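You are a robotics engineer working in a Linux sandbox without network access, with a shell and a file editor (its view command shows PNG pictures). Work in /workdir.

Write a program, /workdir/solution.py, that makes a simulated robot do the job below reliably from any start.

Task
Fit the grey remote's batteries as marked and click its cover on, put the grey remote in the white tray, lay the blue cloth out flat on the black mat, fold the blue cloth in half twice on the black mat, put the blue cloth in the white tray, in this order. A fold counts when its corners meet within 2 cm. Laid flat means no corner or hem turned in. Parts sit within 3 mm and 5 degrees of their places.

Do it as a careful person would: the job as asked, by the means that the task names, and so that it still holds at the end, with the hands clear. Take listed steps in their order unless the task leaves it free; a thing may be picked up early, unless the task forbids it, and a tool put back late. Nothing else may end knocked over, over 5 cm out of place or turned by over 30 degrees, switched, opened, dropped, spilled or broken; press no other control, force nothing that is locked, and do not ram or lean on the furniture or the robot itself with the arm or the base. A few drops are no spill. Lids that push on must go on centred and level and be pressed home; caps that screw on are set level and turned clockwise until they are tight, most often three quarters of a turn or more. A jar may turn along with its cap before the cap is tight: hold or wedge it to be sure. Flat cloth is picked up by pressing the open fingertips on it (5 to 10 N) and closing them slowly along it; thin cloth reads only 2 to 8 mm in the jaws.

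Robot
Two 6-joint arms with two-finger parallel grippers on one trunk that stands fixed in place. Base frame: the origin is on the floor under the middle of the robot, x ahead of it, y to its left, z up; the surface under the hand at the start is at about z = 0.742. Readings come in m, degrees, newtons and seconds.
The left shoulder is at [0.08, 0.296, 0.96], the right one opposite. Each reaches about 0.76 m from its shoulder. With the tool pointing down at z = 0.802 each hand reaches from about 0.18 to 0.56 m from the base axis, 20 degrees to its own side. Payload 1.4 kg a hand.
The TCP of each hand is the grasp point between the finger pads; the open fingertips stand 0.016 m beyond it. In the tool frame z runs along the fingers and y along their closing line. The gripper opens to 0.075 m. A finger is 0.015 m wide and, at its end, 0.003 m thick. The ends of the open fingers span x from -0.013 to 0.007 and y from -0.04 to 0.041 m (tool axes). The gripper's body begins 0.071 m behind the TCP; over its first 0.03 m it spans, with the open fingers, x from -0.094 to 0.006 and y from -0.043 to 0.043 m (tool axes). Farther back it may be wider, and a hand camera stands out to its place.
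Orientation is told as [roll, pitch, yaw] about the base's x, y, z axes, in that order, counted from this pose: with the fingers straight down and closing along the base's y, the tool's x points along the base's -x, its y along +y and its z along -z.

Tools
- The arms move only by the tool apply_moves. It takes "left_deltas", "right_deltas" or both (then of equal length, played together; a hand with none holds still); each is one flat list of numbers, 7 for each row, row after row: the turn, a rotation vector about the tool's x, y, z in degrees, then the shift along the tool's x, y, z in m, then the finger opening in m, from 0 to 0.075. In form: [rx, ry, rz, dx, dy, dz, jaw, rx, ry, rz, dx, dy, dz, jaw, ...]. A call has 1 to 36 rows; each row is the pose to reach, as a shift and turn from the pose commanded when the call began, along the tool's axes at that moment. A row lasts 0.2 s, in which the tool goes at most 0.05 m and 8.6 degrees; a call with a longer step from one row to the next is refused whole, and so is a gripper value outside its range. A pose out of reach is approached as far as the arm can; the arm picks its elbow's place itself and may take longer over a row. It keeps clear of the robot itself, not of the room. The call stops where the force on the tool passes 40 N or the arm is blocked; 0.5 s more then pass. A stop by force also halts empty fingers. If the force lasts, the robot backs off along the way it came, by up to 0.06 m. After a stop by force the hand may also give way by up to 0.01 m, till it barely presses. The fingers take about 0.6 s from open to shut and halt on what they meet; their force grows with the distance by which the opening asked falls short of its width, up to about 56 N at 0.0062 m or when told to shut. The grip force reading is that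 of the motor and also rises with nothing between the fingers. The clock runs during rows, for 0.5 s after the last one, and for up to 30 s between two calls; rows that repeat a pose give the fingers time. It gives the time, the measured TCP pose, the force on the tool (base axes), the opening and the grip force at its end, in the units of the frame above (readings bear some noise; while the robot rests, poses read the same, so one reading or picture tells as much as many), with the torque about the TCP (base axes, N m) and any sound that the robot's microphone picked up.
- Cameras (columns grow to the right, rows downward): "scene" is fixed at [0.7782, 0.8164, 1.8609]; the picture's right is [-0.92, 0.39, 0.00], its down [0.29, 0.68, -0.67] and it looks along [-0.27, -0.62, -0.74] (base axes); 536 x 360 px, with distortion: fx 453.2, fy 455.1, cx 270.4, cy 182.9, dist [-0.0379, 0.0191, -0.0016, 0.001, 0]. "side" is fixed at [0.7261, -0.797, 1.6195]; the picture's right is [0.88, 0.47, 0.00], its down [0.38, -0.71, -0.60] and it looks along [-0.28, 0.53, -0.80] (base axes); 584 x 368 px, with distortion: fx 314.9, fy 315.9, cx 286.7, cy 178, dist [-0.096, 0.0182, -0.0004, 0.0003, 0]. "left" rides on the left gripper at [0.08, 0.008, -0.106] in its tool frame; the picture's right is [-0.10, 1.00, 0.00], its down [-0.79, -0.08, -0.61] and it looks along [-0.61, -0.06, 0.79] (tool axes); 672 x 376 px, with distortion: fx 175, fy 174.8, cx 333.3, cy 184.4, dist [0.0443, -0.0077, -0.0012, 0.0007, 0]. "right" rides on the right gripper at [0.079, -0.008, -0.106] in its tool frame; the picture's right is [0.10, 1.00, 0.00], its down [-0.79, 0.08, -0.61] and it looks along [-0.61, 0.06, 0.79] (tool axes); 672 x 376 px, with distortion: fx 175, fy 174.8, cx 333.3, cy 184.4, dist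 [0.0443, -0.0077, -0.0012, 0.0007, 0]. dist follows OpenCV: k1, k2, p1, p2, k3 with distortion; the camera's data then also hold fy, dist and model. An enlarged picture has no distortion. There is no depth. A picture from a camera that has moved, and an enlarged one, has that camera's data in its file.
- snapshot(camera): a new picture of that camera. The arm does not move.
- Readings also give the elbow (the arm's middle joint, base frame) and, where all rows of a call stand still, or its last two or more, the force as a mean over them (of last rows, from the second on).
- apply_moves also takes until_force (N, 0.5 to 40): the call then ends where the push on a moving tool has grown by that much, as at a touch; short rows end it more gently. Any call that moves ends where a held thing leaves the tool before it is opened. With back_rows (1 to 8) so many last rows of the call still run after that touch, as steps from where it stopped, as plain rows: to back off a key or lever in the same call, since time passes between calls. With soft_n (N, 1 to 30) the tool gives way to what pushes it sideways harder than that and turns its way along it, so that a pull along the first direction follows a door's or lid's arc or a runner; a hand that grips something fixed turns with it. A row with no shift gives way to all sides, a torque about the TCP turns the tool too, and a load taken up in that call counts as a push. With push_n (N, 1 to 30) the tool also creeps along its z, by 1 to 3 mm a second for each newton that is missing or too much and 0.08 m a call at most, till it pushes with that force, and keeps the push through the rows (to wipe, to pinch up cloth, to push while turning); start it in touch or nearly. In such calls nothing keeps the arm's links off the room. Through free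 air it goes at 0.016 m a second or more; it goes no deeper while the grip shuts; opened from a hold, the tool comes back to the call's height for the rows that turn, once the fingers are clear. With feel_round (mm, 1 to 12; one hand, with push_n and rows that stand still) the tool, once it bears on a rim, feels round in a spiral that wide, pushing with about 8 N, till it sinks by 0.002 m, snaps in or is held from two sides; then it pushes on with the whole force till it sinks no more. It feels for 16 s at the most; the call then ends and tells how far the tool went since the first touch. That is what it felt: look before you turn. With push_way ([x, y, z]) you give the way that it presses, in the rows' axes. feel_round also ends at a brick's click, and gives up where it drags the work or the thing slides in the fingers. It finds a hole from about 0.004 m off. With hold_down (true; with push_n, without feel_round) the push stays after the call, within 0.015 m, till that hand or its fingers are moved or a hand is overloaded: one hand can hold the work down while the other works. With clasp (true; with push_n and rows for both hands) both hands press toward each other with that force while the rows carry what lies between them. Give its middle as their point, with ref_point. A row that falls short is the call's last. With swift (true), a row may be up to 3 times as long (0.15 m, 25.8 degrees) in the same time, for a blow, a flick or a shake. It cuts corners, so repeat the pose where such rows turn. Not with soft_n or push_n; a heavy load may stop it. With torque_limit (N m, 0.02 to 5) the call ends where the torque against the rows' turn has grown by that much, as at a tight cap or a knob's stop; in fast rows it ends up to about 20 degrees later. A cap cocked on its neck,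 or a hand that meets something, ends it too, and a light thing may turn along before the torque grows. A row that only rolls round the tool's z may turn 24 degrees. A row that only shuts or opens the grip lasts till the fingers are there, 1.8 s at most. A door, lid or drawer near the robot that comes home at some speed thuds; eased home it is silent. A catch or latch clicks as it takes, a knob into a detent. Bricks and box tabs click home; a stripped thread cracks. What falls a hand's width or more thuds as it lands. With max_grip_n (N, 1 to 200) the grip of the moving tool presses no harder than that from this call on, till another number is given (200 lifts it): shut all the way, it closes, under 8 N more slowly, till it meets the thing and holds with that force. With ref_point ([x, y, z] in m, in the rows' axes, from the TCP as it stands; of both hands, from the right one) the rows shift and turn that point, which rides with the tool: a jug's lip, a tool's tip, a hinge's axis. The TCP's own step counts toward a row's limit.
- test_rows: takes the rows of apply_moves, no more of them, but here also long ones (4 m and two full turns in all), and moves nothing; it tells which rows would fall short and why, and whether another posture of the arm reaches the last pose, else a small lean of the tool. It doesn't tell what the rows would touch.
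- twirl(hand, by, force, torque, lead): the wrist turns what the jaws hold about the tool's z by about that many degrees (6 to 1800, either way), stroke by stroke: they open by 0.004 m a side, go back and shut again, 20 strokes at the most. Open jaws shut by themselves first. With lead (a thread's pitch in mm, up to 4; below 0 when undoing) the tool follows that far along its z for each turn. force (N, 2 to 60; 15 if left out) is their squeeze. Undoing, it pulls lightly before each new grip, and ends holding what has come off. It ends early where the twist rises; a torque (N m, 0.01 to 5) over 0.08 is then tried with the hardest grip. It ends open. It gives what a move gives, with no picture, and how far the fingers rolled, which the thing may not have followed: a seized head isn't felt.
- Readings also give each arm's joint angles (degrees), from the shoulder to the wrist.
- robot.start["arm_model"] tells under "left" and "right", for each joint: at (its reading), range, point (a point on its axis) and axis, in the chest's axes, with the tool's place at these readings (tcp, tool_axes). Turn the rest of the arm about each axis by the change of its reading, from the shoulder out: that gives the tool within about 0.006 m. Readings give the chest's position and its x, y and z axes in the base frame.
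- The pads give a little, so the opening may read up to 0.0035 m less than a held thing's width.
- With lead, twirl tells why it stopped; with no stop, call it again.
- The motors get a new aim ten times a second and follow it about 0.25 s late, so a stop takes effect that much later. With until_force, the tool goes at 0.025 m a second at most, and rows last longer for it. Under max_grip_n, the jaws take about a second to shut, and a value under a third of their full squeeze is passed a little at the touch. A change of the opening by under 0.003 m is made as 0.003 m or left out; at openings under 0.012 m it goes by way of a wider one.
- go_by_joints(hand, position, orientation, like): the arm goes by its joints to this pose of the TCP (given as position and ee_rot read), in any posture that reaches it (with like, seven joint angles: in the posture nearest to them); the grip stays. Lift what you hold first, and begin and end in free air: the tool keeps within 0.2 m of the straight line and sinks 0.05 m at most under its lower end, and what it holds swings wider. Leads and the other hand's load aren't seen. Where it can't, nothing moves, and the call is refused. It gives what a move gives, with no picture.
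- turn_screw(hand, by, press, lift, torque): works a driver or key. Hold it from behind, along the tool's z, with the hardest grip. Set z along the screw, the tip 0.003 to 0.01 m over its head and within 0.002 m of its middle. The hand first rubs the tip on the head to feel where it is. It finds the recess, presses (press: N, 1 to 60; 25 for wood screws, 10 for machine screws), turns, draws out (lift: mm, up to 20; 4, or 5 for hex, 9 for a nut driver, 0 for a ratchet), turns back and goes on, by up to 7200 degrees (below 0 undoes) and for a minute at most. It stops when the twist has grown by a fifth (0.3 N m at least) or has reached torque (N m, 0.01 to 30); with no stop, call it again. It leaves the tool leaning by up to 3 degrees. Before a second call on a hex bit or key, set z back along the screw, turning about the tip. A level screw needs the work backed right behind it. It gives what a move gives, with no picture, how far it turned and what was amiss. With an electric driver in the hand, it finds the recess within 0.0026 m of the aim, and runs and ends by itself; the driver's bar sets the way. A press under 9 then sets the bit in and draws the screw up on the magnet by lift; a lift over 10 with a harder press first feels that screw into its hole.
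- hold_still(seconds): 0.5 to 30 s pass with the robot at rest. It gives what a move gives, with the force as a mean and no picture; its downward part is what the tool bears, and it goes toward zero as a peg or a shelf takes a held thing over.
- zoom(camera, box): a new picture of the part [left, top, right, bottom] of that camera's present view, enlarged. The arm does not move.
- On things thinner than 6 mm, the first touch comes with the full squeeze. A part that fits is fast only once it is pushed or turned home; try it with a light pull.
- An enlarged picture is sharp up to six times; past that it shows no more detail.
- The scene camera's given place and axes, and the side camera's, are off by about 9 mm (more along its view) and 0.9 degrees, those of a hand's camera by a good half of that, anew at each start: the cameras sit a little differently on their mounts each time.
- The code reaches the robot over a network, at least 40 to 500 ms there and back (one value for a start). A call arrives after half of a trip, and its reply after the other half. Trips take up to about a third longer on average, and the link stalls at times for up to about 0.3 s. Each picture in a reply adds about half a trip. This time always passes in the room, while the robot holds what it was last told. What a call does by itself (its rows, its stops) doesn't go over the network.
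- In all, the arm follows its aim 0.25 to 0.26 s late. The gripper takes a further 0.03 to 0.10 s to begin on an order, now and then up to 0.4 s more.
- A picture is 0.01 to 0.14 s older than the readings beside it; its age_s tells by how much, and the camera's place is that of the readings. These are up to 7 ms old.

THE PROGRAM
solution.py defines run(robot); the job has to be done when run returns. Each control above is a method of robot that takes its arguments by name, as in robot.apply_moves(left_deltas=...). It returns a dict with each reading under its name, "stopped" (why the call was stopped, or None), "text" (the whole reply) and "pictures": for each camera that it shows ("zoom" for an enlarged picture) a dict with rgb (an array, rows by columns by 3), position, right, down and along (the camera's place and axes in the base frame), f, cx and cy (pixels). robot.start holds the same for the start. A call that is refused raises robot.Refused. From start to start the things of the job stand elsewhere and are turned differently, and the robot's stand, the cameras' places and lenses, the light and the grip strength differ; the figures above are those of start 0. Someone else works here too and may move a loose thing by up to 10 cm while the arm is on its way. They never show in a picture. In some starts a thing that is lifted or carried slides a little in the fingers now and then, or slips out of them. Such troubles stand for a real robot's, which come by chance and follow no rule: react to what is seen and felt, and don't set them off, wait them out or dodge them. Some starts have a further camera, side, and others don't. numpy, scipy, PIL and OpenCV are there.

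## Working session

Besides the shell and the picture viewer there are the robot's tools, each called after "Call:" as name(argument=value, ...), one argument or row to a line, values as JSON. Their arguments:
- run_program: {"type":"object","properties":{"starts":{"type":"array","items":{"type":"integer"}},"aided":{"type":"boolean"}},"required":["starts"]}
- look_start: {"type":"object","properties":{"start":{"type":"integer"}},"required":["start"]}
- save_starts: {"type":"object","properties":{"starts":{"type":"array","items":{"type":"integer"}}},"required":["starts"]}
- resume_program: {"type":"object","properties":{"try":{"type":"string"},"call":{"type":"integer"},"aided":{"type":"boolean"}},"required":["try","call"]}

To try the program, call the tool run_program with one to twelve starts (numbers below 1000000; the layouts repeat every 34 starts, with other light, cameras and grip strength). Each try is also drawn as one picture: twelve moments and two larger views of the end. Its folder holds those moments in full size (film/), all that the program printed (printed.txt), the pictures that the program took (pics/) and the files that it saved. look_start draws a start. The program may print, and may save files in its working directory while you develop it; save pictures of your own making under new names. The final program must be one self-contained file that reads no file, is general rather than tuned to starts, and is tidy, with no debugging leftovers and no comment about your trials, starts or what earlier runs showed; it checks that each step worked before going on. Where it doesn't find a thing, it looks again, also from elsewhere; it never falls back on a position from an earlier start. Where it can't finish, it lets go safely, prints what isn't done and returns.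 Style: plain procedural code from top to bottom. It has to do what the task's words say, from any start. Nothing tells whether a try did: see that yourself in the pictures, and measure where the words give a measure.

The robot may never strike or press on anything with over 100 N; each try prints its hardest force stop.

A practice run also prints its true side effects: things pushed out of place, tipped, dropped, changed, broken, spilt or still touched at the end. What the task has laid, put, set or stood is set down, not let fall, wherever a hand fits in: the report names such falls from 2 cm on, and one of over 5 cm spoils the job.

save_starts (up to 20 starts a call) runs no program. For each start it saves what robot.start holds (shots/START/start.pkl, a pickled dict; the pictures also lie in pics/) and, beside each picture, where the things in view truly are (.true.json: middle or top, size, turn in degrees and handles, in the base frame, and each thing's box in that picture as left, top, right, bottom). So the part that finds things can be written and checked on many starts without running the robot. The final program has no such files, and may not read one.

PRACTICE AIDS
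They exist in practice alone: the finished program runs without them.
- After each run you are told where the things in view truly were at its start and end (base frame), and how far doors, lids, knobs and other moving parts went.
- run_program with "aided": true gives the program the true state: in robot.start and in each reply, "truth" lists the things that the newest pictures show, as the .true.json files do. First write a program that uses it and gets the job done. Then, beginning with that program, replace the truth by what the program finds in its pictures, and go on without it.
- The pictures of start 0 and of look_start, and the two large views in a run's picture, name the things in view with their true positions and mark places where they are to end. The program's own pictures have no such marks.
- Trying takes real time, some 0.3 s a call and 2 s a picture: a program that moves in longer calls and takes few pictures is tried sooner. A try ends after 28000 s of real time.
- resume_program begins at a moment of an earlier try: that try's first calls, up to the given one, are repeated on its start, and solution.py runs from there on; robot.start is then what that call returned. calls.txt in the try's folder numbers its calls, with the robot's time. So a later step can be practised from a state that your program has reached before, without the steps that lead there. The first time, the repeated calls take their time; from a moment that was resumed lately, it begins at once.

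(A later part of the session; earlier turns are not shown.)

View /workdir/runs/139_start102/film.png

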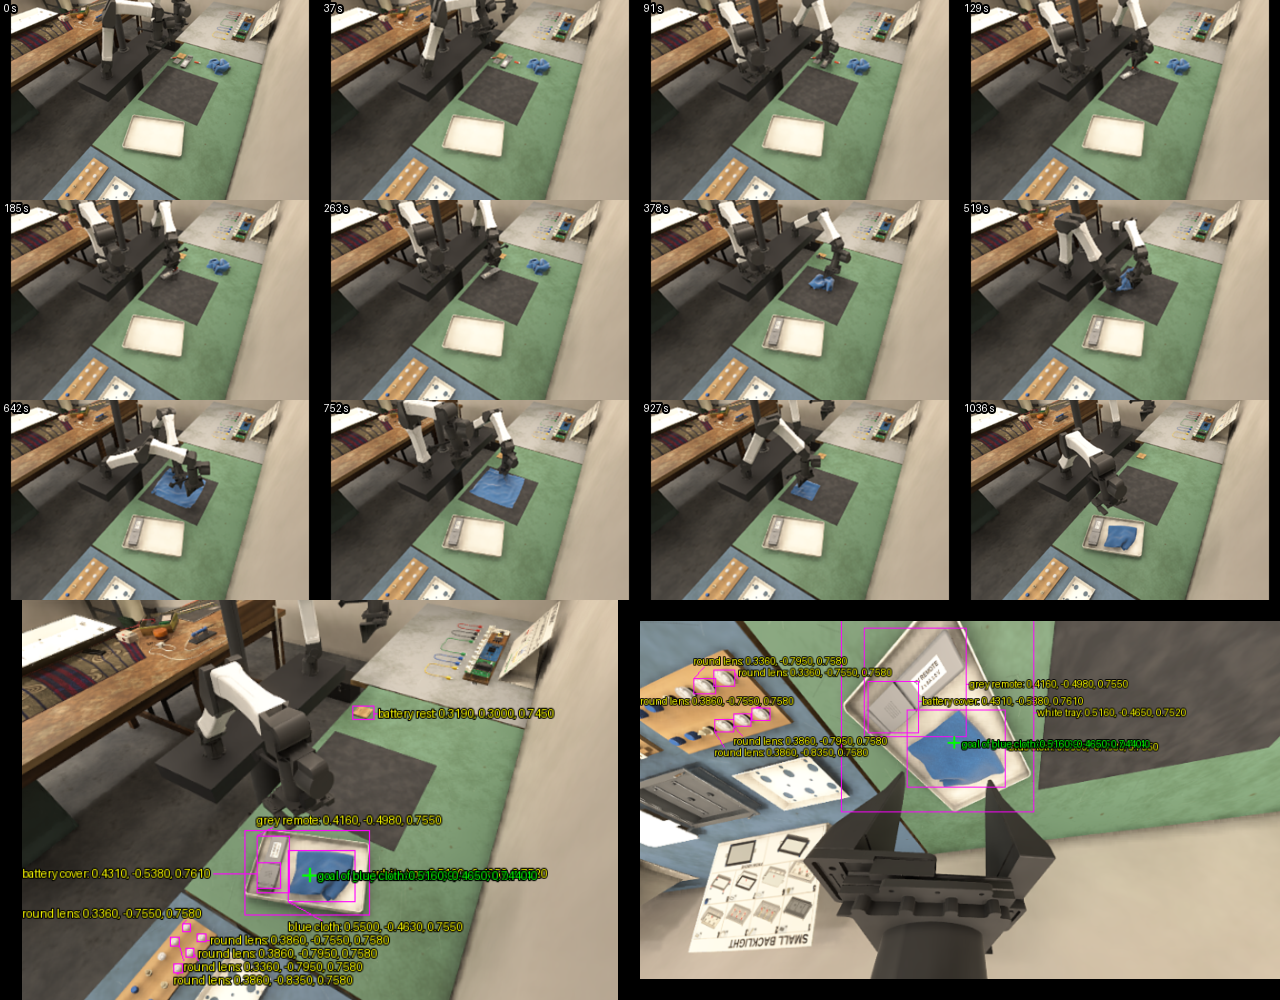

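```bash
cd /workdir; ls; cat src/90_run.py; wc -l solution.py; diff solution.py dev/final_a.py && echo same
```

```text
__pycache__
dev
pics
runs
shots
solution.py
src
start0
view
# ---------------------------------------------------------------- the job

PATIENCE = 1250  # seconds after which the cloth is no longer spread anew


def do_cloth():
    """Spread, fold and stow the cloth. Its outline tells after each move how far the job has really come.

    Returns what had to be left imperfect."""
    S.slack, S.dice, S.wary, S.laid_toward, S.corners_meet = 0.009, np.random.default_rng(0), 0, 0, False
    forget_spreading()
    folds, repeats, upset, flat = -1, 0, False, False
    for _ in range(80):
        try:
            if upset:
                upset = False
                give_up_holds()
            cloth, before = survey(), folds; tc('  now')
            time_left = PATIENCE - S.reading["t"]
            if folds < 0:
                flat = is_folded(cloth, 0)
                S.slack = S.slack if time_left > 0 else 0.022
            folds = next((times for times in (folds + 1, folds) if 0 <= times <= 2 and is_folded(cloth, times)), -1)
            repeats = repeats + 1 if folds == before >= 0 else 0
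            if repeats > 2 or folds == 2 and not S.corners_meet and time_left > 600:
                folds = -1
            if time_left + 420 * (folds >= 0) < 0:
                break
            if folds < 0:
                spread_further(cloth)
                continue
            forget_spreading()
            (fold_once, fold_again, stow_cloth)[folds](cloth)
            if folds == 2:
                return ["lay the cloth quite flat"] * (not flat) + ["bring the cloth's corners together"] * (not S.corners_meet)
        except MISHAPS as trouble:
            print(f"{trouble}; trying again"); DBG('MISHAP', trouble if isinstance(trouble, Failed) else traceback.format_exc())
            upset = True
    raise Failed("the cloth has taken too many attempts")


def look_round():
    get_bearings(); save_state('cal')
    S.table = table_cells(look_over())


def run(robot):
    begin(robot)
    S.place, S.marks, S.aside, S.filled, S.fallen, S.load, S.holds = {}, {}, {}, [], set(), None, []
    to_do = ["fit the batteries", "click the cover on", "put the remote in the tray", "spread, fold and stow the cloth"]
    try:
        attempt(look_round)
        attempt(read_slots)
        for slot in (1, -1):
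            attempt(fit_part, "battery", slot)
        to_do.pop(0)
        attempt(fit_part, "cover", 0)
        to_do.pop(0)
        attempt(stow_remote); PEEK[0] = False; save_state('stowed')
        to_do.pop(0)
        to_do = do_cloth(); save_state('end')
        print(f"the cloth is in the tray; not done: {', '.join(to_do)}" if to_do else "done")
    except Exception as trouble:
        print(f"{trouble}; not done: {', '.join(to_do)}"); DBG('GIVING UP', traceback.format_exc())
        for let_go_safely in (recover, give_up_holds):
            try:
                let_go_safely()
            except MISHAPS as trouble:
                print(trouble)
2638 solution.py
same
```

```bash
cd /workdir; for d in runs/139_start*; do echo $d $(stat -c '%y' $d/printed.txt | cut -c12-19) $(ls $d/pics | wc -l) $(tail -1 $d/calls.txt | cut -c1-80); done; echo; cat runs/139_start97/printed.txt | head -40; grep -n "def lift_cover_off" -A45 solution.py; grep -n "def work_spots" -A40 solution.py
```

```text
runs/139_start100 23:53:27 330 748 1248.2 s snapshot
runs/139_start101 00:14:23 432 1102 1684.1 s snapshot
runs/139_start102 23:47:53 312 668 1035.9 s snapshot
runs/139_start103 23:52:58 332 708 1189.1 s snapshot
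runs/139_start104 23:53:05 324 720 1087.2 s snapshot
runs/139_start105 23:57:13 364 836 1447.8 s snapshot
runs/139_start96 23:53:58 354 800 1270.5 s snapshot
runs/139_start97 23:16:52 154 235 421.9 s apply_moves
runs/139_start98 23:54:57 340 749 1280.2 s apply_moves
runs/139_start99 23:57:20 362 897 1394.7 s snapshot

the battery or the remote is not where it should be; trying again
the cover has moved; trying again
the cover is not home; trying again
there is no free place for the cover; trying again
there is no free place for the cover; trying again
there is no free place for the cover; trying again
there is no free place for the cover; trying again
there is no free place for the cover; trying again
there is no free place for the cover; trying again
too many mishaps; not done: click the cover on, put the remote in the tray, spread, fold and stow the cloth
1396:def lift_cover_off(spotted):
1397-    """Take the cover off the remote, where it is hard to see, and put it down by itself."""
1398-    x, y, _ = spotted
1399-    pose = S.place["remote"] @ (shift(np.clip(x, 0.035, 0.051), y / 2, 0.0115) if 0.008 < x < 0.078 else shift(x, y / 2, 0.022))
1400-    grasp, goal = plan("left", "cover", pose, work_spots("cover"))
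1401-    if grasp is None:
1402-        raise Failed("there is no free place for the cover")
1403-    S.place["cover"] = None
1404-    rise("left", 0.82)
1405-    hover("left", grasp, OPEN)
1406-    seize("left", "cover", pose, grasp, CARRY - 0.012)
1407-    put_down(goal)
1408-
1409-
1410-def draw_remote_away(point):
1411-    """Slide the remote away from a point, holding it by the end that is farther from there."""
1412-    sight("left", "remote")
1413-    remote = S.place["remote"]
1414-    local = carry(inv(remote), point)
1415-    away = heading(remote[:3, :3] @ (np.clip(local, [-0.06, 0, 0], [0.06, 0, 0]) - local))
1416-    grasp = first(grasps("left", "remote", remote @ shift(-0.045 if local[0] > -0.01 else 0.05, 0, 0)), "the remote cannot be taken")
1417-    steps = sorted((shift(0.05 * way(away + turned)) for turned in (0, 25, -25, 50, -50)), key=lambda step: not handy(step @ remote))
1418-    step = first((step for step in steps if can_lower("left", step @ grasp)), "the remote is hemmed in")
1419-    pick("left", "remote", grasp, 0.002)
1420-    move_load(step @ aim("left"), step @ shift(0, 0, -0.002) @ aim("left"), step=0.006, pause=1)
1421-    S.place["remote"] = step @ remote
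1422-    release()
1423-
1424-
1425-def draw_cover_out():
1426-    """Slide the cover away from the robot's platform, under the closed fingertips."""
1427-    top = carry(S.place.pop("cover"), [0, 0, 0.005]) + 0.012 * X
1428-    poses = [by_tips(tool(top, yaw, lean, 180)) for lean in (15, 25, 35, 45) for yaw in range(-90, 91, 15)]
1429-    poses = [pose for pose in poses if can_lower("left", pose) and can_lower("left", shift(0.05, 0, 0) @ pose)]
1430-    if not poses:
1431-        raise Failed("the cover is out of reach")
1432-    pose = max(poses, key=lambda pose: min(clearance("left", shift(0, 0, up) @ pose) for up in (0, 0.045)))
1433-    rise("left", 0.82)
1434-    glide("left", shift(0.03, 0, 0.06) @ pose, 0)
1435-    stroke("left", pose, shift(0.05, 0, 0) @ pose)
1436-
1437-
1438-def separate(name):
1439-    """Make room for the fingers, if a part has come to lie on the remote, against it or close to the robot's platform."""
1440-    thing = THINGS[name]
1441-    if S.place.get(name) is None:
1331:def work_spots(name):
1332-    """Free places for a thing, on the mat or beside it, lying across the left arm's reach, the handiest first."""
1333-    bare = overhead(S.views, MAT_Z + 0.006)[3]
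1334-    taken = np.where(within(S.mat, 0.22, 0.22), bare < -0.3, (bare < 0.1) | ~S.table)
1335-    taken &= ~within(S.place[name], *np.add(THINGS[name].half, 0.02))
1336-    if name != "remote" and S.place.get("remote") is not None:
1337-        taken |= within(S.place["remote"], 0.095, 0.035)
1338-    taken = np.insert(TABLE[::2, ::2][cv2.erode(taken.astype(np.uint8), np.ones((3, 3)))[::2, ::2] > 0], 2, 0, 1)
1339-    half, spots = np.array(THINGS[name].half), []
1340-    for x, y, turned in box_corners(np.arange(0.24, 0.53, 0.02), np.arange(-0.14, 0.3, 0.02), (-110, -90, -70, 70, 90, 110)):
1341-        pose = shift(x, y, 0) @ turn(2, heading([x, y, 0] - SHOULDER["left"]) + turned)
1342-        inside = on_mat(frame_of(name, pose, 0.008))
1343-        if inside.all() or not inside.any():
1344-            pose[2, 3] = (MAT_Z if inside.all() else TABLE_Z) + RADIUS * (name == "battery")
1345-            spots.append((np.hypot(x - 0.36, y - 0.02) + 0.001 * abs(abs(turned) - 90) + 0.05 * ~inside.all(), pose))
1346-    spots.sort(key=lambda entry: entry[0])
1347-    free = (pose for _, pose in spots if not (np.abs(carry(inv(pose), taken)[:, :2]) < half + 0.025).all(1).any())
1348-    return list(islice((pose for pose in free if name != "remote" or handy(pose)), 30))
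1349-
1350-
1351-def move_nearer(hand, name):
1352-    """Move the thing that has just been sighted to a handy place."""
1353-    grasp, goal = plan(hand, name, S.place[name], work_spots(name))
1354-    if grasp is None:
1355-        raise Failed(f"there is no free place for the {name}")
1356-    pick(hand, name, grasp)
1357-    put_down(goal)
1358-
1359-
1360-def fetch(hand, name, goals):
1361-    """Take a thing up so that it can be set at one of the goals, shifting it to a handier place first if need be."""
1362-    for _ in range(2):
1363-        sight(hand, name, goals)
1364-        grasp, goal = plan(hand, name, S.place[name], goals)
1365-        if grasp is not None:
1366-            pick(hand, name, grasp)
1367-            return goal
1368-        move_nearer(hand, name)
1369-    raise Failed(f"the {name} cannot be taken in a fitting way")
1370-
1371-
```

```bash
cd /workdir; ls src; grep -n "def fold_again" -A140 solution.py
```

```text
10_arm.py
20_motion.py
30_camera.py
40_parts.py
50_remote.py
60_see.py
70_hold.py
75_spread.py
80_cloth.py
90_run.py
2444:def fold_again(cloth):
2445-    """Scoop up both layers by the near left corner and turn the left half over like a page."""
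2446-    S.corners_meet = False
2447-    left, right, ways, middle, target = square_up(cloth)
2448-    inward, across = ways[0], -ways[1]
2449-    scoop = scoop_at(SimpleNamespace(tip=left, inward=unit(inward + across)), heading(inward), 0.035, 0.04, 2)
2450-    hem = take("right", cloth, scoop, 0.025)
2451-    start, facing = fingertips("right"), heading(-across)
2452-
2453-    def spot(ahead, back):
2454-        return target + ahead * inward - back * across
2455-
2456-    def sweep_far_end(jaw):
2457-        poses = (slanted("left", spot(*at), height, 42) for *at, height in
2458-                 ((0.06, 0.16, 0.1), (0.06, 0.16, 0.04), *np.linspace((0.075, 0.12, 0.018), (0.15, 0, 0.018), 9)))
2459-        poses = list(takewhile(lambda pose: reachable("left", pose, 1.5, 0.008) and arms_apart({"left": pose, "right": aim("right")}) > 0.01, poses))
2460-        if len(poses) < 3:
2461-            raise Failed("the left hand cannot get at the flap")
2462-        travel("left", poses[0], jaw)
2463-        go("left", *poses[1:], step=0.015)
2464-
2465-    anchor, end = spot(0.055, 0.12), spot((start - scoop.tip) @ inward + 0.002, hem - 0.001)
2466-    S.station = station(start, 0.012, facing)
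2467-    arc = [station(start + (end - start) * (1 - np.cos(np.radians(angle))) / 2, 0.014 + 0.1 * np.sin(np.radians(angle)), facing, 0,
2468-                   np.interp(angle, (0, 80, 130, 180), (0, 80, 80, 52))) for angle in np.linspace(0, 180, 15)]
2469-    lead(*arc[1:6], step=0.02, pause=1)
2470-    if left_behind(scoop.tip + 0.025 * scoop.behind, 0.015):
2471-        lead(*arc[4::-1], step=0.02)
2472-        let_go(-1, 0.04, 0.013)
2473-        raise Failed("a layer stayed behind")
2474-    lead(*arc[6:], step=0.02, pause=1)
2475-
2476-    # The flap's far end lags behind, so the left hand sweeps it over: part of the way while the right one holds
2477-    # the corner, and all the way while that one pins it down. In between it holds the flap for the right one to let go.
2478-    sweep_far_end(0.04)
2479-    pin("left", spot(0.055, 0.1), anchor)
2480-    let_go(1, hem + 0.008, 0.013)
2481-    out = unit(spot(0.03, 0) - anchor)
2482-    stroke("right", *(hold_poses(station(point, -0.002, facing, 0, 35), ["right"])["right"]
2483-                      for point in (anchor + 0.062 * out, spot(0.03, 0) + 0.02 * out)))
2484-    unpin("left", 0.05)
2485-    travel("left", slanted("left", spot(0.06, 0.24), 0.14, 30))
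2486-    try:
2487-        pin("right", spot(0.02, 0.04))
2488-        sweep_far_end(0.03)
2489-    except Failed as trouble:
2490-        print(f"{trouble}; the flap's far end stays as it lies")
2491-    rise("left", MAT_Z + 0.06)
2492-    travel("left", slanted("left", spot(0.1, 0.2), 0.14, 30))
2493-    park("left")
2494-    unpin("right", 0.05)
2495-    align_flap(right, ways, middle)
2496-
2497-
2498-def align_flap(corner, ways, middle):
2499-    """Slide the turned-over layers till their tips lie about the point `middle`, and note whether they do.
2500-
2501-    The lower layers end at `corner`."""
2502-    for slides_left in (3, 2, 1, 0):
2503-        tip, inset = see_top("right", corner, ways, 0.042)
2504-        overhang = ways @ (tip - corner) - inset < -0.004
2505-        miss = ways @ (tip - middle) - np.where(overhang, np.maximum(inset, 0) / 2, 0)
2506-        if np.linalg.norm(miss) < 0.007 or not slides_left:
2507-            break
2508-        slide_tip("right", tip, ways, -miss)
2509-    stroke("right", *[stroking("right", tip + 0.012 * ways.sum(0), ways.sum(0), 0.012)] * 2)
2510-    rise("right", MAT_Z + 0.09)
2511-    S.corners_meet = np.linalg.norm(inset) < 0.018 and np.linalg.norm(miss) < 0.013
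2512-
2513-
2514-def astride(points, tip, inward, depth):
2515-    """The point at a depth behind a corner's tip about which the open fingers come down on either side of the cloth."""
2516-    across = np.cross(Z, inward)
2517-    lane = (points[np.abs((points - tip) @ inward - depth) < 0.008] - tip) @ across
2518-    if not len(lane):
2519-        raise Failed("the cloth is not where it was")
2520-    return tip + depth * inward + (lane.min() + lane.max()) / 2 * across
2521-
2522-
2523-def stow_cloth(cloth):
2524-    """Pinch the folded cloth's four corners all at once, hang it up by them and lay it into the tray beside the remote."""
2525-    def held(point, height, lean=0):
2526-        return leaning("right", at_height(point, MAT_Z + height), diagonal, lean * way(diagonal))
2527-
2528-    park("left")
2529-    corner = open_corner(cloth)
2530-    diagonal = heading(corner.inward)
2531-    tip, points = look_at_corner("right", held(corner.tip + 0.024 * corner.inward, 0), corner.tip, corner.inward, 0.02, 0.07, OPEN)
2532-    pose = pinch_pose("right", astride(points, tip, corner.inward, 0.024), diagonal)
2533-    if pose is None or nip("right", pose, OPEN) is None:
2534-        raise Failed("the folded cloth could not be pinched")
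2535-    S.holds = ["right"]
2536-    start = fingertips("right")
2537-    depth = (start - tip) @ corner.inward
2538-    check_holds(go("right", held(start + 0.02 * corner.inward, 0.05), held(start + 0.045 * corner.inward, 0.09), step=0.015, pause=1))
2539-    if left_behind(tip + 0.018 * corner.inward, 0.008):
2540-        check_holds(go("right", held(start + 0.02 * corner.inward, 0.05), held(start, 0.012), step=0.012, pause=1))
2541-        raise Failed("a layer stayed behind")
2542-    check_holds(go("right", held(cloth.middle, 0.24), step=0.02))
2543-    length = CLOTH / np.sqrt(2) - depth
2544-    for _ in range(3):
2545-        tray = S.place["tray"]
2546-        diagonal = 45 + wrap(yaw_of(tray), 180)
2547-        end = carry(tray, [-0.023 * np.sign(carry(inv(tray), place(S.place["remote"]))[0]), 0, 0]) - (length - depth) / 2 * way(diagonal) + 0.006 * Y
2548-        check_holds(follow({"right": swing("right", held(end + length * way(diagonal), 0.24))}, pause=2))
2549-        if not tray_has_moved():
2550-            break
2551-    check_holds(go("right", held(end + length * way(diagonal), length + 0.01), held(end + 0.04 * way(diagonal), 0.075, 15),
2552-                   held(end, 0.014), step=0.012, pause=1))
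2553-    S.holds = []
2554-    grip("right", 0.03, pause=2)
2555-    glide_or_fail("right", held(end, 0.06), step=0.012)
2556-    try:
2557-        splay("right", held(end + 0.026 * way(diagonal), -0.001))
2558-        rise("right", MAT_Z + 0.07)
2559-        tip = look_at_corner("right", held(end, 0), end - depth * way(diagonal), way(diagonal), 0.05, 0.07, 0.015)[0]
2560-        iron("right", tip + 0.068 * way(diagonal), -way(diagonal))
2561-    except Failed as trouble:
2562-        print(f"{trouble}; the cloth stays as it lies")
2563-        unpin("right")
2564-    overlook_tray(S.place["tray"])
2565-    cloth = footprint(look_over(-1))
2566-    if cloth is None or (np.abs(carry(inv(S.place["tray"]), cloth.rim)[:, :2]) > np.add(THINGS["tray"].half, 0.004)).any():
2567-        raise Failed("the cloth does not lie in the tray")
2568-
2569-
2570-# ---------------------------------------------------------------- the job
2571-
2572-PATIENCE = 1250  # seconds after which the cloth is no longer spread anew
2573-
2574-
2575-def do_cloth():
2576-    """Spread, fold and stow the cloth. Its outline tells after each move how far the job has really come.
2577-
2578-    Returns what had to be left imperfect."""
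2579-    S.slack, S.dice, S.wary, S.laid_toward, S.corners_meet = 0.009, np.random.default_rng(0), 0, 0, False
2580-    forget_spreading()
2581-    folds, repeats, upset, flat = -1, 0, False, False
2582-    for _ in range(80):
2583-        try:
2584-            if upset:
```

```bash
cd /workdir; nproc; cat dev/cl2.py; ls dev/*.sh dev/build* dev/mk* 2>/dev/null; ls runs | tail -30 | tr '\n' ' '; for d in runs/137_start* runs/138_start*; do echo $d $(stat -c '%w %y' $d/printed.txt | cut -c12-19,47-56) $(tail -1 $d/calls.txt | cut -c1-40); done; grep -n "def spread_further" -A48 src/75_spread.py; grep -n "def fetch_heap" -A40 src/75_spread.py; grep -n "def forget_spreading" -A8 src/75_spread.py
```

```text
2
# cloth only, with the calibration of run 136
@guard
def run(robot):
    begin(Spy(robot));S.place,S.filled,S.load,S.holds,S.fallen={},[],None,[],set()
    c=pickle.load(open('/workdir/runs/136_start%d/cal.pkl'%start_number(),'rb'))
    for k in ('errors','fixed','mat','tint','lens'): setattr(S,k,c[k])
    for hand in HANDS: resync(hand)
    follow({hand: swing(hand, tool([0.27, 0.42 * SIDE[hand], 1.0], 10 * SIDE[hand], 10)) for hand in HANDS}, pause=2)
    S.table=table_cells(look_over());PEEK[0]=False
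    t=find_tray();S.place['remote']=t@shift(.103,0,0);save_state('stowed')
    do_cloth();save_state('end')
dev/b.sh
dev/l.sh
dev/l1.sh
dev/l2.sh
dev/ll.sh
dev/mm.sh
dev/v.sh
137_start76 137_start77 137_start78 137_start79 137_start80 137_start81 137_start82 137_start83 138_start84 138_start85 138_start86 138_start87 138_start88 138_start89 138_start90 138_start91 138_start92 138_start93 138_start94 138_start95 139_start100 139_start101 139_start102 139_start103 139_start104 139_start105 139_start96 139_start97 139_start98 139_start99 runs/137_start72 20:42:03 20:46:28. 574 804.9 s snapshot
runs/137_start73 20:42:05 20:42:05. 518 702.1 s snapshot
runs/137_start74 20:42:48 20:46:48. 557 832.8 s snapshot
runs/137_start75 20:42:51 20:47:09. 497 832.1 s snapshot
runs/137_start76 20:42:07 20:47:22. 466 656.2 s snapshot
runs/137_start77 20:42:00 20:46:23. 488 770.8 s snapshot
runs/137_start78 20:42:54 21:26:05. 734 1020.9 s snapshot
runs/137_start79 20:42:03 21:15:51. 468 762.9 s snapshot
runs/137_start80 20:42:54 20:42:54. 674 975.1 s snapshot
runs/137_start81 20:42:54 20:46:28. 731 1045.7 s snapshot
runs/137_start82 20:42:49 20:47:33. 384 684.7 s snapshot
runs/137_start83 20:42:05 21:12:50. 484 676.4 s snapshot
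runs/138_start84 21:46:27 22:43:42. 809 1178.2 s snapshot
runs/138_start85 21:50:15 22:52:03. 915 1272.3 s snapshot
runs/138_start86 21:46:55 21:46:55. 93 166.4 s snapshot
runs/138_start87 21:46:10 22:33:03. 686 1132.5 s apply_moves
runs/138_start88 21:46:54 22:38:15. 718 1062.0 s snapshot
runs/138_start89 21:50:15 22:44:46. 784 1120.6 s apply_moves
runs/138_start90 21:50:20 22:48:19. 781 1254.2 s snapshot
runs/138_start91 21:49:41 22:38:20. 730 1112.7 s apply_moves
runs/138_start92 21:46:54 22:37:17. 597 1173.7 s apply_moves
runs/138_start93 21:50:18 22:44:08. 840 1174.3 s apply_moves
runs/138_start94 21:46:57 21:52:11. 165 253.0 s apply_moves
runs/138_start95 21:49:15 22:37:53. 658 1020.4 s snapshot
174:def spread_further(cloth):
175-    """One move toward a flat cloth. Where two hands have gained nothing for a while, it is drawn out anew by one.
176-
177-    A corner that stroking does not bring out is tucked under; the cloth is then turned over, so that it comes to lie on top."""
178-    memo, outspread, tucked = S.spreading, cloth and cloth.area > 0.88, False
179-    if outspread:
180-        corners, short, stray = flaws(cloth)
181-        S.slack = min(S.slack + 0.0005, 0.015)
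182-        curl = np.maximum(short - 0.007, 0).sum()
183-        if stray < 0.03 and 0 < curl < memo.curl - 0.004:
184-            memo.curl = curl
185-            for corner in corners[short > 0.007]:
186-                smooth(corner, cloth.middle)
187-            return
188-        tucked = memo.curl < 1 and short.max() > S.slack; DBG('  tucked', tucked)
189-    memo.curl = 1
190-    memo.stalls, memo.area = (0, cloth.area) if cloth and cloth.area > memo.area + 0.04 else (memo.stalls + 1, memo.area)
191-    patience = 8 if memo.area > 0.9 else 4 if memo.area > 0.8 else 2
192-    pair = cloth and memo.stalls < patience and best_pair(cloth, [] if outspread and memo.stalls % 3 < 2 else memo.stale)
193-    if pair:
194-        DBG('pair', round(pair.cost, 2), pair.first, [([c.tip is s.tip for c in cloth.corners].index(True), round(s.yaw)) for s in pair.scoops.values()], 'stalls', memo.stalls)
195-        memo.stale = lay_out(cloth, pair, tucked)
196-        return
197-    forget_spreading()
198-    if cloth:
199-        draw_out(cloth)
200-    else:
201-        fetch_heap()
202-
203-
204-def forget_spreading():
205-    S.spreading = SimpleNamespace(stale=[], area=0, stalls=0, curl=1)
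206-
207-
21:def fetch_heap():
22-    """Grab the cloth in its midst wherever it lies, and bring it onto the mat."""
23-    cloth = find_heap()
24-    for _ in range(3):
25-        hand = "left" if cloth.middle[1] > -0.02 else "right"
26-        park(OTHER[hand])
27-        points = cloth.core[np.argsort(np.linalg.norm(cloth.core - SHOULDER[hand], axis=1))]
28-        poses = (pinch_pose(hand, point, heading(point - SHOULDER[hand])) for point in points[len(points) // 3::-25])
29-        pose = first((pose for pose in poses if pose is not None), "the cloth is out of reach")
30-        rise(hand, 0.88)
31-        travel(hand, above(hand, pose, tips_of(pose), 0.13), 0.05, pause=1)
32-        before, cloth = cloth, footprint([look(name) for name in (*S.fixed, hand)])
33-        if cloth is None:
34-            break
35-        if np.linalg.norm(cloth.middle - before.middle) < 0.025:
36-            if nip(hand, pose, 0.05) is None:
37-                break
38-            S.holds.append(hand)
39-            return trail(hand, 0.17)
40-    raise Failed("the cloth could not be grabbed")
41-
42-
43-def doubt(corner):
44-    """How unlike one of the cloth's own corners, lying free, a corner of its outline is."""
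45-    tray = np.abs(carry(inv(S.place["tray"]), corner.tip)[:2]) - THINGS["tray"].half
46-    return max(corner.angle - 100, 0) / 25 + max(corner.blunt - 0.005, 0) / 0.008 + S.dice.normal(0, 0.15) + 99 * (tray.max() < 0.025)
47-
48-
49-def scoops(hand, cloth, corner, yaws):
50-    """The scoops at a corner that the hand can do, with their poses and how far each is from the first yaw and from upright."""
51-    for yaw in yaws:
52-        scoop = scoop_at(corner, yaw)
53-        pose = scoop_pose(hand, cloth.points, scoop)
54-        if pose is not None:
55-            yield scoop, pose, abs(yaw - yaws[0]) / 90 + (1 + pose[2, 2]) * 2
56-
57-
58-def draw_out(cloth):
59-    """Hang the cloth up by its sharpest corner and lay it down again, so that its folds fall open."""
60-    options = [(doubt(corner) - 8 * np.linalg.norm(corner.tip - cloth.middle) + strain / 2, hand, scoop)
61-               for corner in cloth.corners for hand in HANDS
204:def forget_spreading():
205-    S.spreading = SimpleNamespace(stale=[], area=0, stalls=0, curl=1)
206-
207-
```

```bash
cd /workdir; cat dev/tidy.py; ls -t dev | head -30; ls src/0* dev/0* 2>/dev/null; for s in 72 73 74 75 76 77 78 79 80 81 82 83; do echo "== $s"; grep -a -n -i "now\|fold" runs/137_start$s/printed.txt 2>/dev/null | cut -c1-110 | head -0; done; head -c 1500 runs/137_start72/printed.txt
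```

```text
import ast,glob,re
DEBUG={'DBG','show','keep_fit','keep_top','rec','tparts','peek','mark','draw_survey','tc','pic','shot','scene','save_state'}
def is_debug(n):
    if isinstance(n,ast.Expr) and isinstance(n.value,ast.Call) and isinstance(n.value.func,ast.Name) and n.value.func.id in DEBUG: return True
    if isinstance(n,ast.Assign) and isinstance(n.targets[0],ast.Subscript) and getattr(n.targets[0].value,'id','') in('LAST','PEEK'): return True
    return False
src='\n\n\n'.join(open(f).read().strip('\n') for f in sorted(glob.glob('/workdir/src/[1-9]*.py')))+'\n'
lines=src.split('\n')
for n in sorted((n for n in ast.walk(ast.parse(src)) if is_debug(n)),key=lambda n:(-n.lineno,-n.col_offset)):
    assert n.lineno==n.end_lineno,n.lineno
    l=lines[n.lineno-1];a,b=l[:n.col_offset],l[n.end_col_offset:]
    if a.strip():
        assert a.endswith('; '),l
        l=a[:-2]+b
    elif b.strip():
        assert b.startswith('; '),l
        l=a+b[2:]
    else: l='@@DEL'
    lines[n.lineno-1]=l
out='\n'.join(l for l in lines if l!='@@DEL')
ast.parse(out)
open('/workdir/solution.py','w').write(out)
print(len(out.split('\n')),'lines')
for k,l in enumerate(out.split('\n'),1):
    if re.search(r'\b(DBG|PEEK|LAST|traceback|truth|P\.)',l) or (';' in re.sub(r'"[^"]*"|#.*','',l) and '"""' not in l) or len(l)>150: print(k,len(l),l[:170])
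src_2305
final_a.py
t35.py
t38.py
tidy.py
t37.py
t36.py
src_2142
p.py
e2.py
src_2150
t34.py
t33.py
t32.py
t31.py
names.py
dbg.py
cl2.py
e1.py
t30.py
src_2040
l4.py
rep.py
t23.py
src_1930
x.py
src_1905
queue.txt
t19.py
x2_midline.py
== 72
== 73
== 74
== 75
== 76
== 77
== 78
== 79
== 80
== 81
== 82
== 83
the cloth has moved; trying again
the cloth has moved; drawing the cloth out with one hand
```

```bash
cd /workdir; cat dev/b.sh; grep -n "class Spy" -A32 dev/dbg.py; grep -n "def guard" -A14 dev/dbg.py; grep -n "^P *=\|^P\.\|def tc" -A3 dev/dbg.py dev/p.py | head -40; grep -n "def find_heap" -B1 -A16 src/75_spread.py; grep -n "^def trail" -A25 src/*.py
```

```text
#!/bin/bash
cd /workdir; cat "$@" > solution.py; python3 -m py_compile solution.py
10:class Spy:
11-    def __init__(s,robot,calls=0): s.r=robot;s.calls=calls;s.start=robot.start;s.Refused=robot.Refused;s.last=robot.start;s.truth={}; s.keep(robot.start)
12-    def keep(s,r):
13-        for n in {t['name'] for t in r.get('truth',[])}: s.truth[n]=[t for t in r['truth'] if t['name']==n]
14-    def __getattr__(s,n):
15-        def f(**k):
16-            s.calls+=1;r=getattr(s.r,n)(**k);s.last=r;s.keep(r)
17-            if n not in('snapshot','zoom','test_rows'):
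18-                ex=[l for l in r['text'].split('\n') if not l.startswith(('t:','left_','right_','chest','left joints','right joints','stops so far'))]
19-                tag=' '.join(ex)
20-                for a,b in(('would meet the other arm','MEET'),('held thing left','left tool'),('was blocked','blocked')):
21-                    if a in tag and 'leant' not in tag: tag=b
22-                if ex and tag!=s.__dict__.get('tag'): DBG('   >>',s.calls,tag)
23-                if tag=='blocked' or 'passed its limit' in tag: DBG('   STOP',' '.join(ex)[:200],[(r[h+'_position'],r[h+'_contact_force'],r[h+'_ft_torque'],r[h+'_joint angles'],np.round(S.goal[h])) for h in HANDS])
24-                s.tag=tag
25-            return r
26-        return f
27-def load_state(robot,path,calls):
28-    S.__dict__.update(pickle.load(open(path,'rb')));S.robot=Spy(robot,calls)
29-def truth(name): return S.robot.truth.get(name)
30-def show(h,tag=''):
31-    a,n=aim(h),now(h);r=S.reading
32-    DBG(tag,h,'p',place(n),'err',np.round((place(n)-place(a))*1000,1),np.round(twist_of(n@inv(a)),1),'F',r[h+'_contact_force'],'gap',gap(h),r[h+'_finger_force'],'q',np.round(S.motor[h]))
33-def keep(view,name):
34-    pickle.dump(view,open(name+'.view','wb'));cv2.imwrite(name+'.png',view.rgb[...,::-1]);return view
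35-def guard(f):
36-    def run(robot):
37-        try: f(robot)
38-        except Exception: DBG(traceback.format_exc())
39-    return run
40-def W(p):
41-    m=truth('black mat')[0]['top']; return carry(S.mat@turn(2,wrap(-yaw_of(S.mat),90)+yaw_of(S.mat))@shift(-np.array(m)),p)
42-def tcorners(): return W(np.array(truth('blue cloth')[0]['own_corners']))
35:def guard(f):
36-    def run(robot):
37-        try: f(robot)
38-        except Exception: DBG(traceback.format_exc())
39-    return run
40-def W(p):
41-    m=truth('black mat')[0]['top']; return carry(S.mat@turn(2,wrap(-yaw_of(S.mat),90)+yaw_of(S.mat))@shift(-np.array(m)),p)
42-def tcorners(): return W(np.array(truth('blue cloth')[0]['own_corners']))
43-def tcloth(tag=''):
44-    c=truth('blue cloth')[0];DBG(tag,'cloth',np.round(tcorners(),3).tolist(),'open',c['lies_open'],'top',c['top_z'])
45-def shot(name,cam,centre,half=0.22):
46-    v=look_closely(cam,np.array(centre)+box_corners(*[(-half*.7,half*.7)]*3));return keep(v,name)
47-def overlay(view,things,name=None):
48-    im=view.rgb[...,::-1].copy()
49-    for pose,pieces in things:
dev/dbg.py:42:def tcorners(): return W(np.array(truth('blue cloth')[0]['own_corners']))
dev/dbg.py:43:def tcloth(tag=''):
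dev/dbg.py-44-    c=truth('blue cloth')[0];DBG(tag,'cloth',np.round(tcorners(),3).tolist(),'open',c['lies_open'],'top',c['top_z'])
dev/dbg.py-45-def shot(name,cam,centre,half=0.22):
dev/dbg.py-46-    v=look_closely(cam,np.array(centre)+box_corners(*[(-half*.7,half*.7)]*3));return keep(v,name)
--
dev/dbg.py:97:def tc(tag):
dev/dbg.py-98-    if not S.robot.truth: return
dev/dbg.py-99-    look('scene');p=tcorners();c=truth('blue cloth')[0]
dev/dbg.py-100-    DBG(tag,np.round(p*1000-[0,0,742]).astype(int).tolist(),'open',c['lies_open'],'top',round(c['top_z']*1000-742),'d',sorted(round(np.linalg.norm(p[i]-p[j])*1000) for i in range(4) for j in range(i)))
--
dev/p.py:1:P=SimpleNamespace(d2=.035,o2=.04,k2=-.001,x2=.002,n=22,iron=3,T=1080,depth=.024)
src/75_spread.py:8:def trail(hand, length):
src/75_spread.py-9-    """Hang the cloth up from one hand, and lay this length of it across the mat, toward that hand's side."""
src/75_spread.py-10-    side, height = SIDE[hand], max(length + 0.08, 0.34)
src/75_spread.py-11-    start = np.array([min(work_middle()[0], 0.48), np.clip(S.mat[1, 3] + 0.015 - side * length / 2, -0.27, 0.25), 0])
src/75_spread.py-12-    end = start + side * length * Y
src/75_spread.py-13-    start_leading(0.06)
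src/75_spread.py-14-    lead(station(np.clip(S.station[:3], [0.42, -1, 0], [0.6, 1, 2]), height - 0.08, S.station[3]),
src/75_spread.py-15-         station(start, height, -90 * side), step=0.035, pause=2); scene(start + 0.95 * Z, 0.3)
src/75_spread.py-16-    lead(station(start, length + 0.05, -90 * side), station(end - side * 0.06 * Y, 0.08, -90 * side),
src/75_spread.py-17-         station(end, 0.014, -90 * side, 0, 30), step=0.022)
src/75_spread.py-18-    let_go()
src/75_spread.py-19-
src/75_spread.py-20-
src/75_spread.py-21-def fetch_heap():
src/75_spread.py-22-    """Grab the cloth in its midst wherever it lies, and bring it onto the mat."""
src/75_spread.py-23-    cloth = find_heap()
src/75_spread.py-24-    for _ in range(3):
src/75_spread.py-25-        hand = "left" if cloth.middle[1] > -0.02 else "right"
src/75_spread.py-26-        park(OTHER[hand])
src/75_spread.py-27-        points = cloth.core[np.argsort(np.linalg.norm(cloth.core - SHOULDER[hand], axis=1))]
src/75_spread.py-28-        poses = (pinch_pose(hand, point, heading(point - SHOULDER[hand])) for point in points[len(points) // 3::-25])
src/75_spread.py-29-        pose = first((pose for pose in poses if pose is not None), "the cloth is out of reach")
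src/75_spread.py-30-        rise(hand, 0.88)
src/75_spread.py-31-        travel(hand, above(hand, pose, tips_of(pose), 0.13), 0.05, pause=1)
src/75_spread.py-32-        before, cloth = cloth, footprint([look(name) for name in (*S.fixed, hand)])
src/75_spread.py-33-        if cloth is None:
```

```bash
cd /workdir; sed -n 1,9p dev/dbg.py; grep -n "def start_number" -A5 dev/*.py | head; grep -n "def find_heap" -A16 src/*.py; grep -n "def survey" -A26 src/*.py; grep -n "def is_folded" -A22 src/*.py; grep -n "P\.\b" src/*.py | head; ls runs/136_start{73,76,82,83,77}/cal.pkl; grep -n "^MISHAPS" src/*.py
```

```text
# ---- development helpers
import pickle, time, os, sys, traceback
np.set_printoptions(precision=4,suppress=True,linewidth=170)
T0=time.time()
def DBG(*a):
    with open('log.txt','a') as f: print('[%5.0f|%4.0f]'%(S.reading['t'],time.time()-T0),*a,file=f)
def save_state(name):
    pickle.dump({k:v for k,v in S.__dict__.items() if k not in('robot',)},open(name+'.pkl','wb'))
    DBG('STATE',name,'call',S.robot.calls)
dev/dbg.py:108:def start_number(): return int(os.getcwd().split('start')[-1])
dev/dbg.py-109-def bench(robot,run='086'):
dev/dbg.py-110-    S.__dict__.update(pickle.load(open('/workdir/runs/%s_start%d/stowed.pkl'%(run,start_number()),'rb')));S.robot=Spy(robot,0)
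dev/dbg.py-111-    S.link={};note(robot.start);S.wary=0;S.grazed=False;S.fallen=set();S.unsure=set(HANDS);S.holds=[];S.dice=np.random.default_rng(0);S.slack=.02
dev/dbg.py-112-    S.jaw={h:min(gap(h),OPEN) for h in HANDS};S.goal={h:S.link[h].copy() for h in HANDS};S.command={h:S.motor[h].copy() for h in HANDS}
dev/dbg.py-113-    forget_spreading()
src/60_see.py:74:def find_heap():
src/60_see.py-75-    """Find the cloth anywhere on the table, looking from more and more places."""
src/60_see.py-76-    for hand in HANDS:
src/60_see.py-77-        for pose in [None] + vantage_poses(hand):
src/60_see.py-78-            if pose is not None:
src/60_see.py-79-                park(OTHER[hand])
src/60_see.py-80-                travel(hand, pose, pause=2)
src/60_see.py-81-            views = [look(name) for name in S.lens]
src/60_see.py-82-            cloth = footprint(views)
src/60_see.py-83-            draw_survey(cloth, views)
src/60_see.py-84-            if cloth and cloth.area > 0.1:
src/60_see.py-85-                return cloth
src/60_see.py-86-    raise Failed("the blue cloth was not found")
src/60_see.py-87-
src/60_see.py-88-
src/60_see.py-89-def blue_near(hand, guess, reach):
src/60_see.py-90-    """The points within reach of `guess` where the hand's camera shows the cloth."""
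src/60_see.py:65:def survey():
src/60_see.py-66-    """The cloth's footprint, if it lies on the mat or close to it."""
src/60_see.py-67-    stand_back()
src/60_see.py-68-    views = [look_closely(name, square(place(S.mat), 0.25)) for name in S.lens]
src/60_see.py-69-    cloth = footprint(views)
src/60_see.py-70-    draw_survey(cloth, views)
src/60_see.py-71-    return cloth if cloth and np.abs(carry(inv(S.mat), cloth.middle)[:2]).max() < 0.2 else None
src/60_see.py-72-
src/60_see.py-73-
src/60_see.py-74-def find_heap():
src/60_see.py-75-    """Find the cloth anywhere on the table, looking from more and more places."""
src/60_see.py-76-    for hand in HANDS:
src/60_see.py-77-        for pose in [None] + vantage_poses(hand):
src/60_see.py-78-            if pose is not None:
src/60_see.py-79-                park(OTHER[hand])
src/60_see.py-80-                travel(hand, pose, pause=2)
src/60_see.py-81-            views = [look(name) for name in S.lens]
src/60_see.py-82-            cloth = footprint(views)
src/60_see.py-83-            draw_survey(cloth, views)
src/60_see.py-84-            if cloth and cloth.area > 0.1:
src/60_see.py-85-                return cloth
src/60_see.py-86-    raise Failed("the blue cloth was not found")
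src/60_see.py-87-
src/60_see.py-88-
src/60_see.py-89-def blue_near(hand, guess, reach):
src/60_see.py-90-    """The points within reach of `guess` where the hand's camera shows the cloth."""
src/60_see.py-91-    steps = np.arange(-reach, reach, 0.001)
src/60_see.py:151:def is_folded(cloth, times):
src/60_see.py-152-    """Whether the cloth lies on the mat, flat or folded in half once or twice. The longer it takes, the more curl may pass as flat."""
src/60_see.py-153-    if cloth is None or abs(cloth.area * 2 ** times - 1) > (0.25 if times else 0.12):
src/60_see.py-154-        return False
src/60_see.py-155-    if times:
src/60_see.py-156-        return is_rectangle(cloth, CLOTH / times, CLOTH / 2, 0.05 - 0.01 * times)
src/60_see.py-157-    _, short, stray = flaws(cloth)
src/60_see.py-158-    return is_rectangle(cloth, CLOTH, CLOTH, 0.016 + S.slack) and max(*short, stray - 0.005, (1 - cloth.area) * 0.33) < S.slack
src/60_see.py-159-
src/60_see.py-160-
src/60_see.py-161-def top_tip(view, corner, ways, reach):
src/60_see.py-162-    """The tip of the uppermost layer within reach of a corner: the innermost point from which fine lines run along both `ways`."""
src/60_see.py-163-    cell, length = 0.0004, 55
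src/60_see.py-164-    steps = np.arange(-0.03, 0.075, cell)
src/60_see.py-165-    grid = at_height(corner, MAT_Z + 0.005) + steps[:, None, None] * ways[0] + steps[:, None] * ways[1]
src/60_see.py-166-    pixels = project(view, grid)
src/60_see.py-167-    light = np.log(sample(shades_of(view).light, pixels))
src/60_see.py-168-    on_cloth = cv2.dilate((sample(shades_of(view).blue, pixels) > 0.11).astype(np.uint8), np.ones((5, 5)))
src/60_see.py-169-    arms = []
src/60_see.py-170-    for image, where in ((light, on_cloth), (light.T, on_cloth.T)):
src/60_see.py-171-        slope = np.nan_to_num(np.gradient(cv2.GaussianBlur(image, (0, 0), sigmaX=2.5, sigmaY=0.8), axis=0))
src/60_see.py-172-        fine = np.abs(slope - cv2.GaussianBlur(slope, (0, 0), sigmaX=0.1, sigmaY=3))
src/60_see.py-173-        noise = np.median(fine[where > 0])
runs/136_start73/cal.pkl
runs/136_start76/cal.pkl
runs/136_start77/cal.pkl
runs/136_start82/cal.pkl
runs/136_start83/cal.pkl
src/10_arm.py:32:MISHAPS = Failed, ValueError, IndexError, cv2.error  # a picture that shows nothing of use also upsets the sums
```

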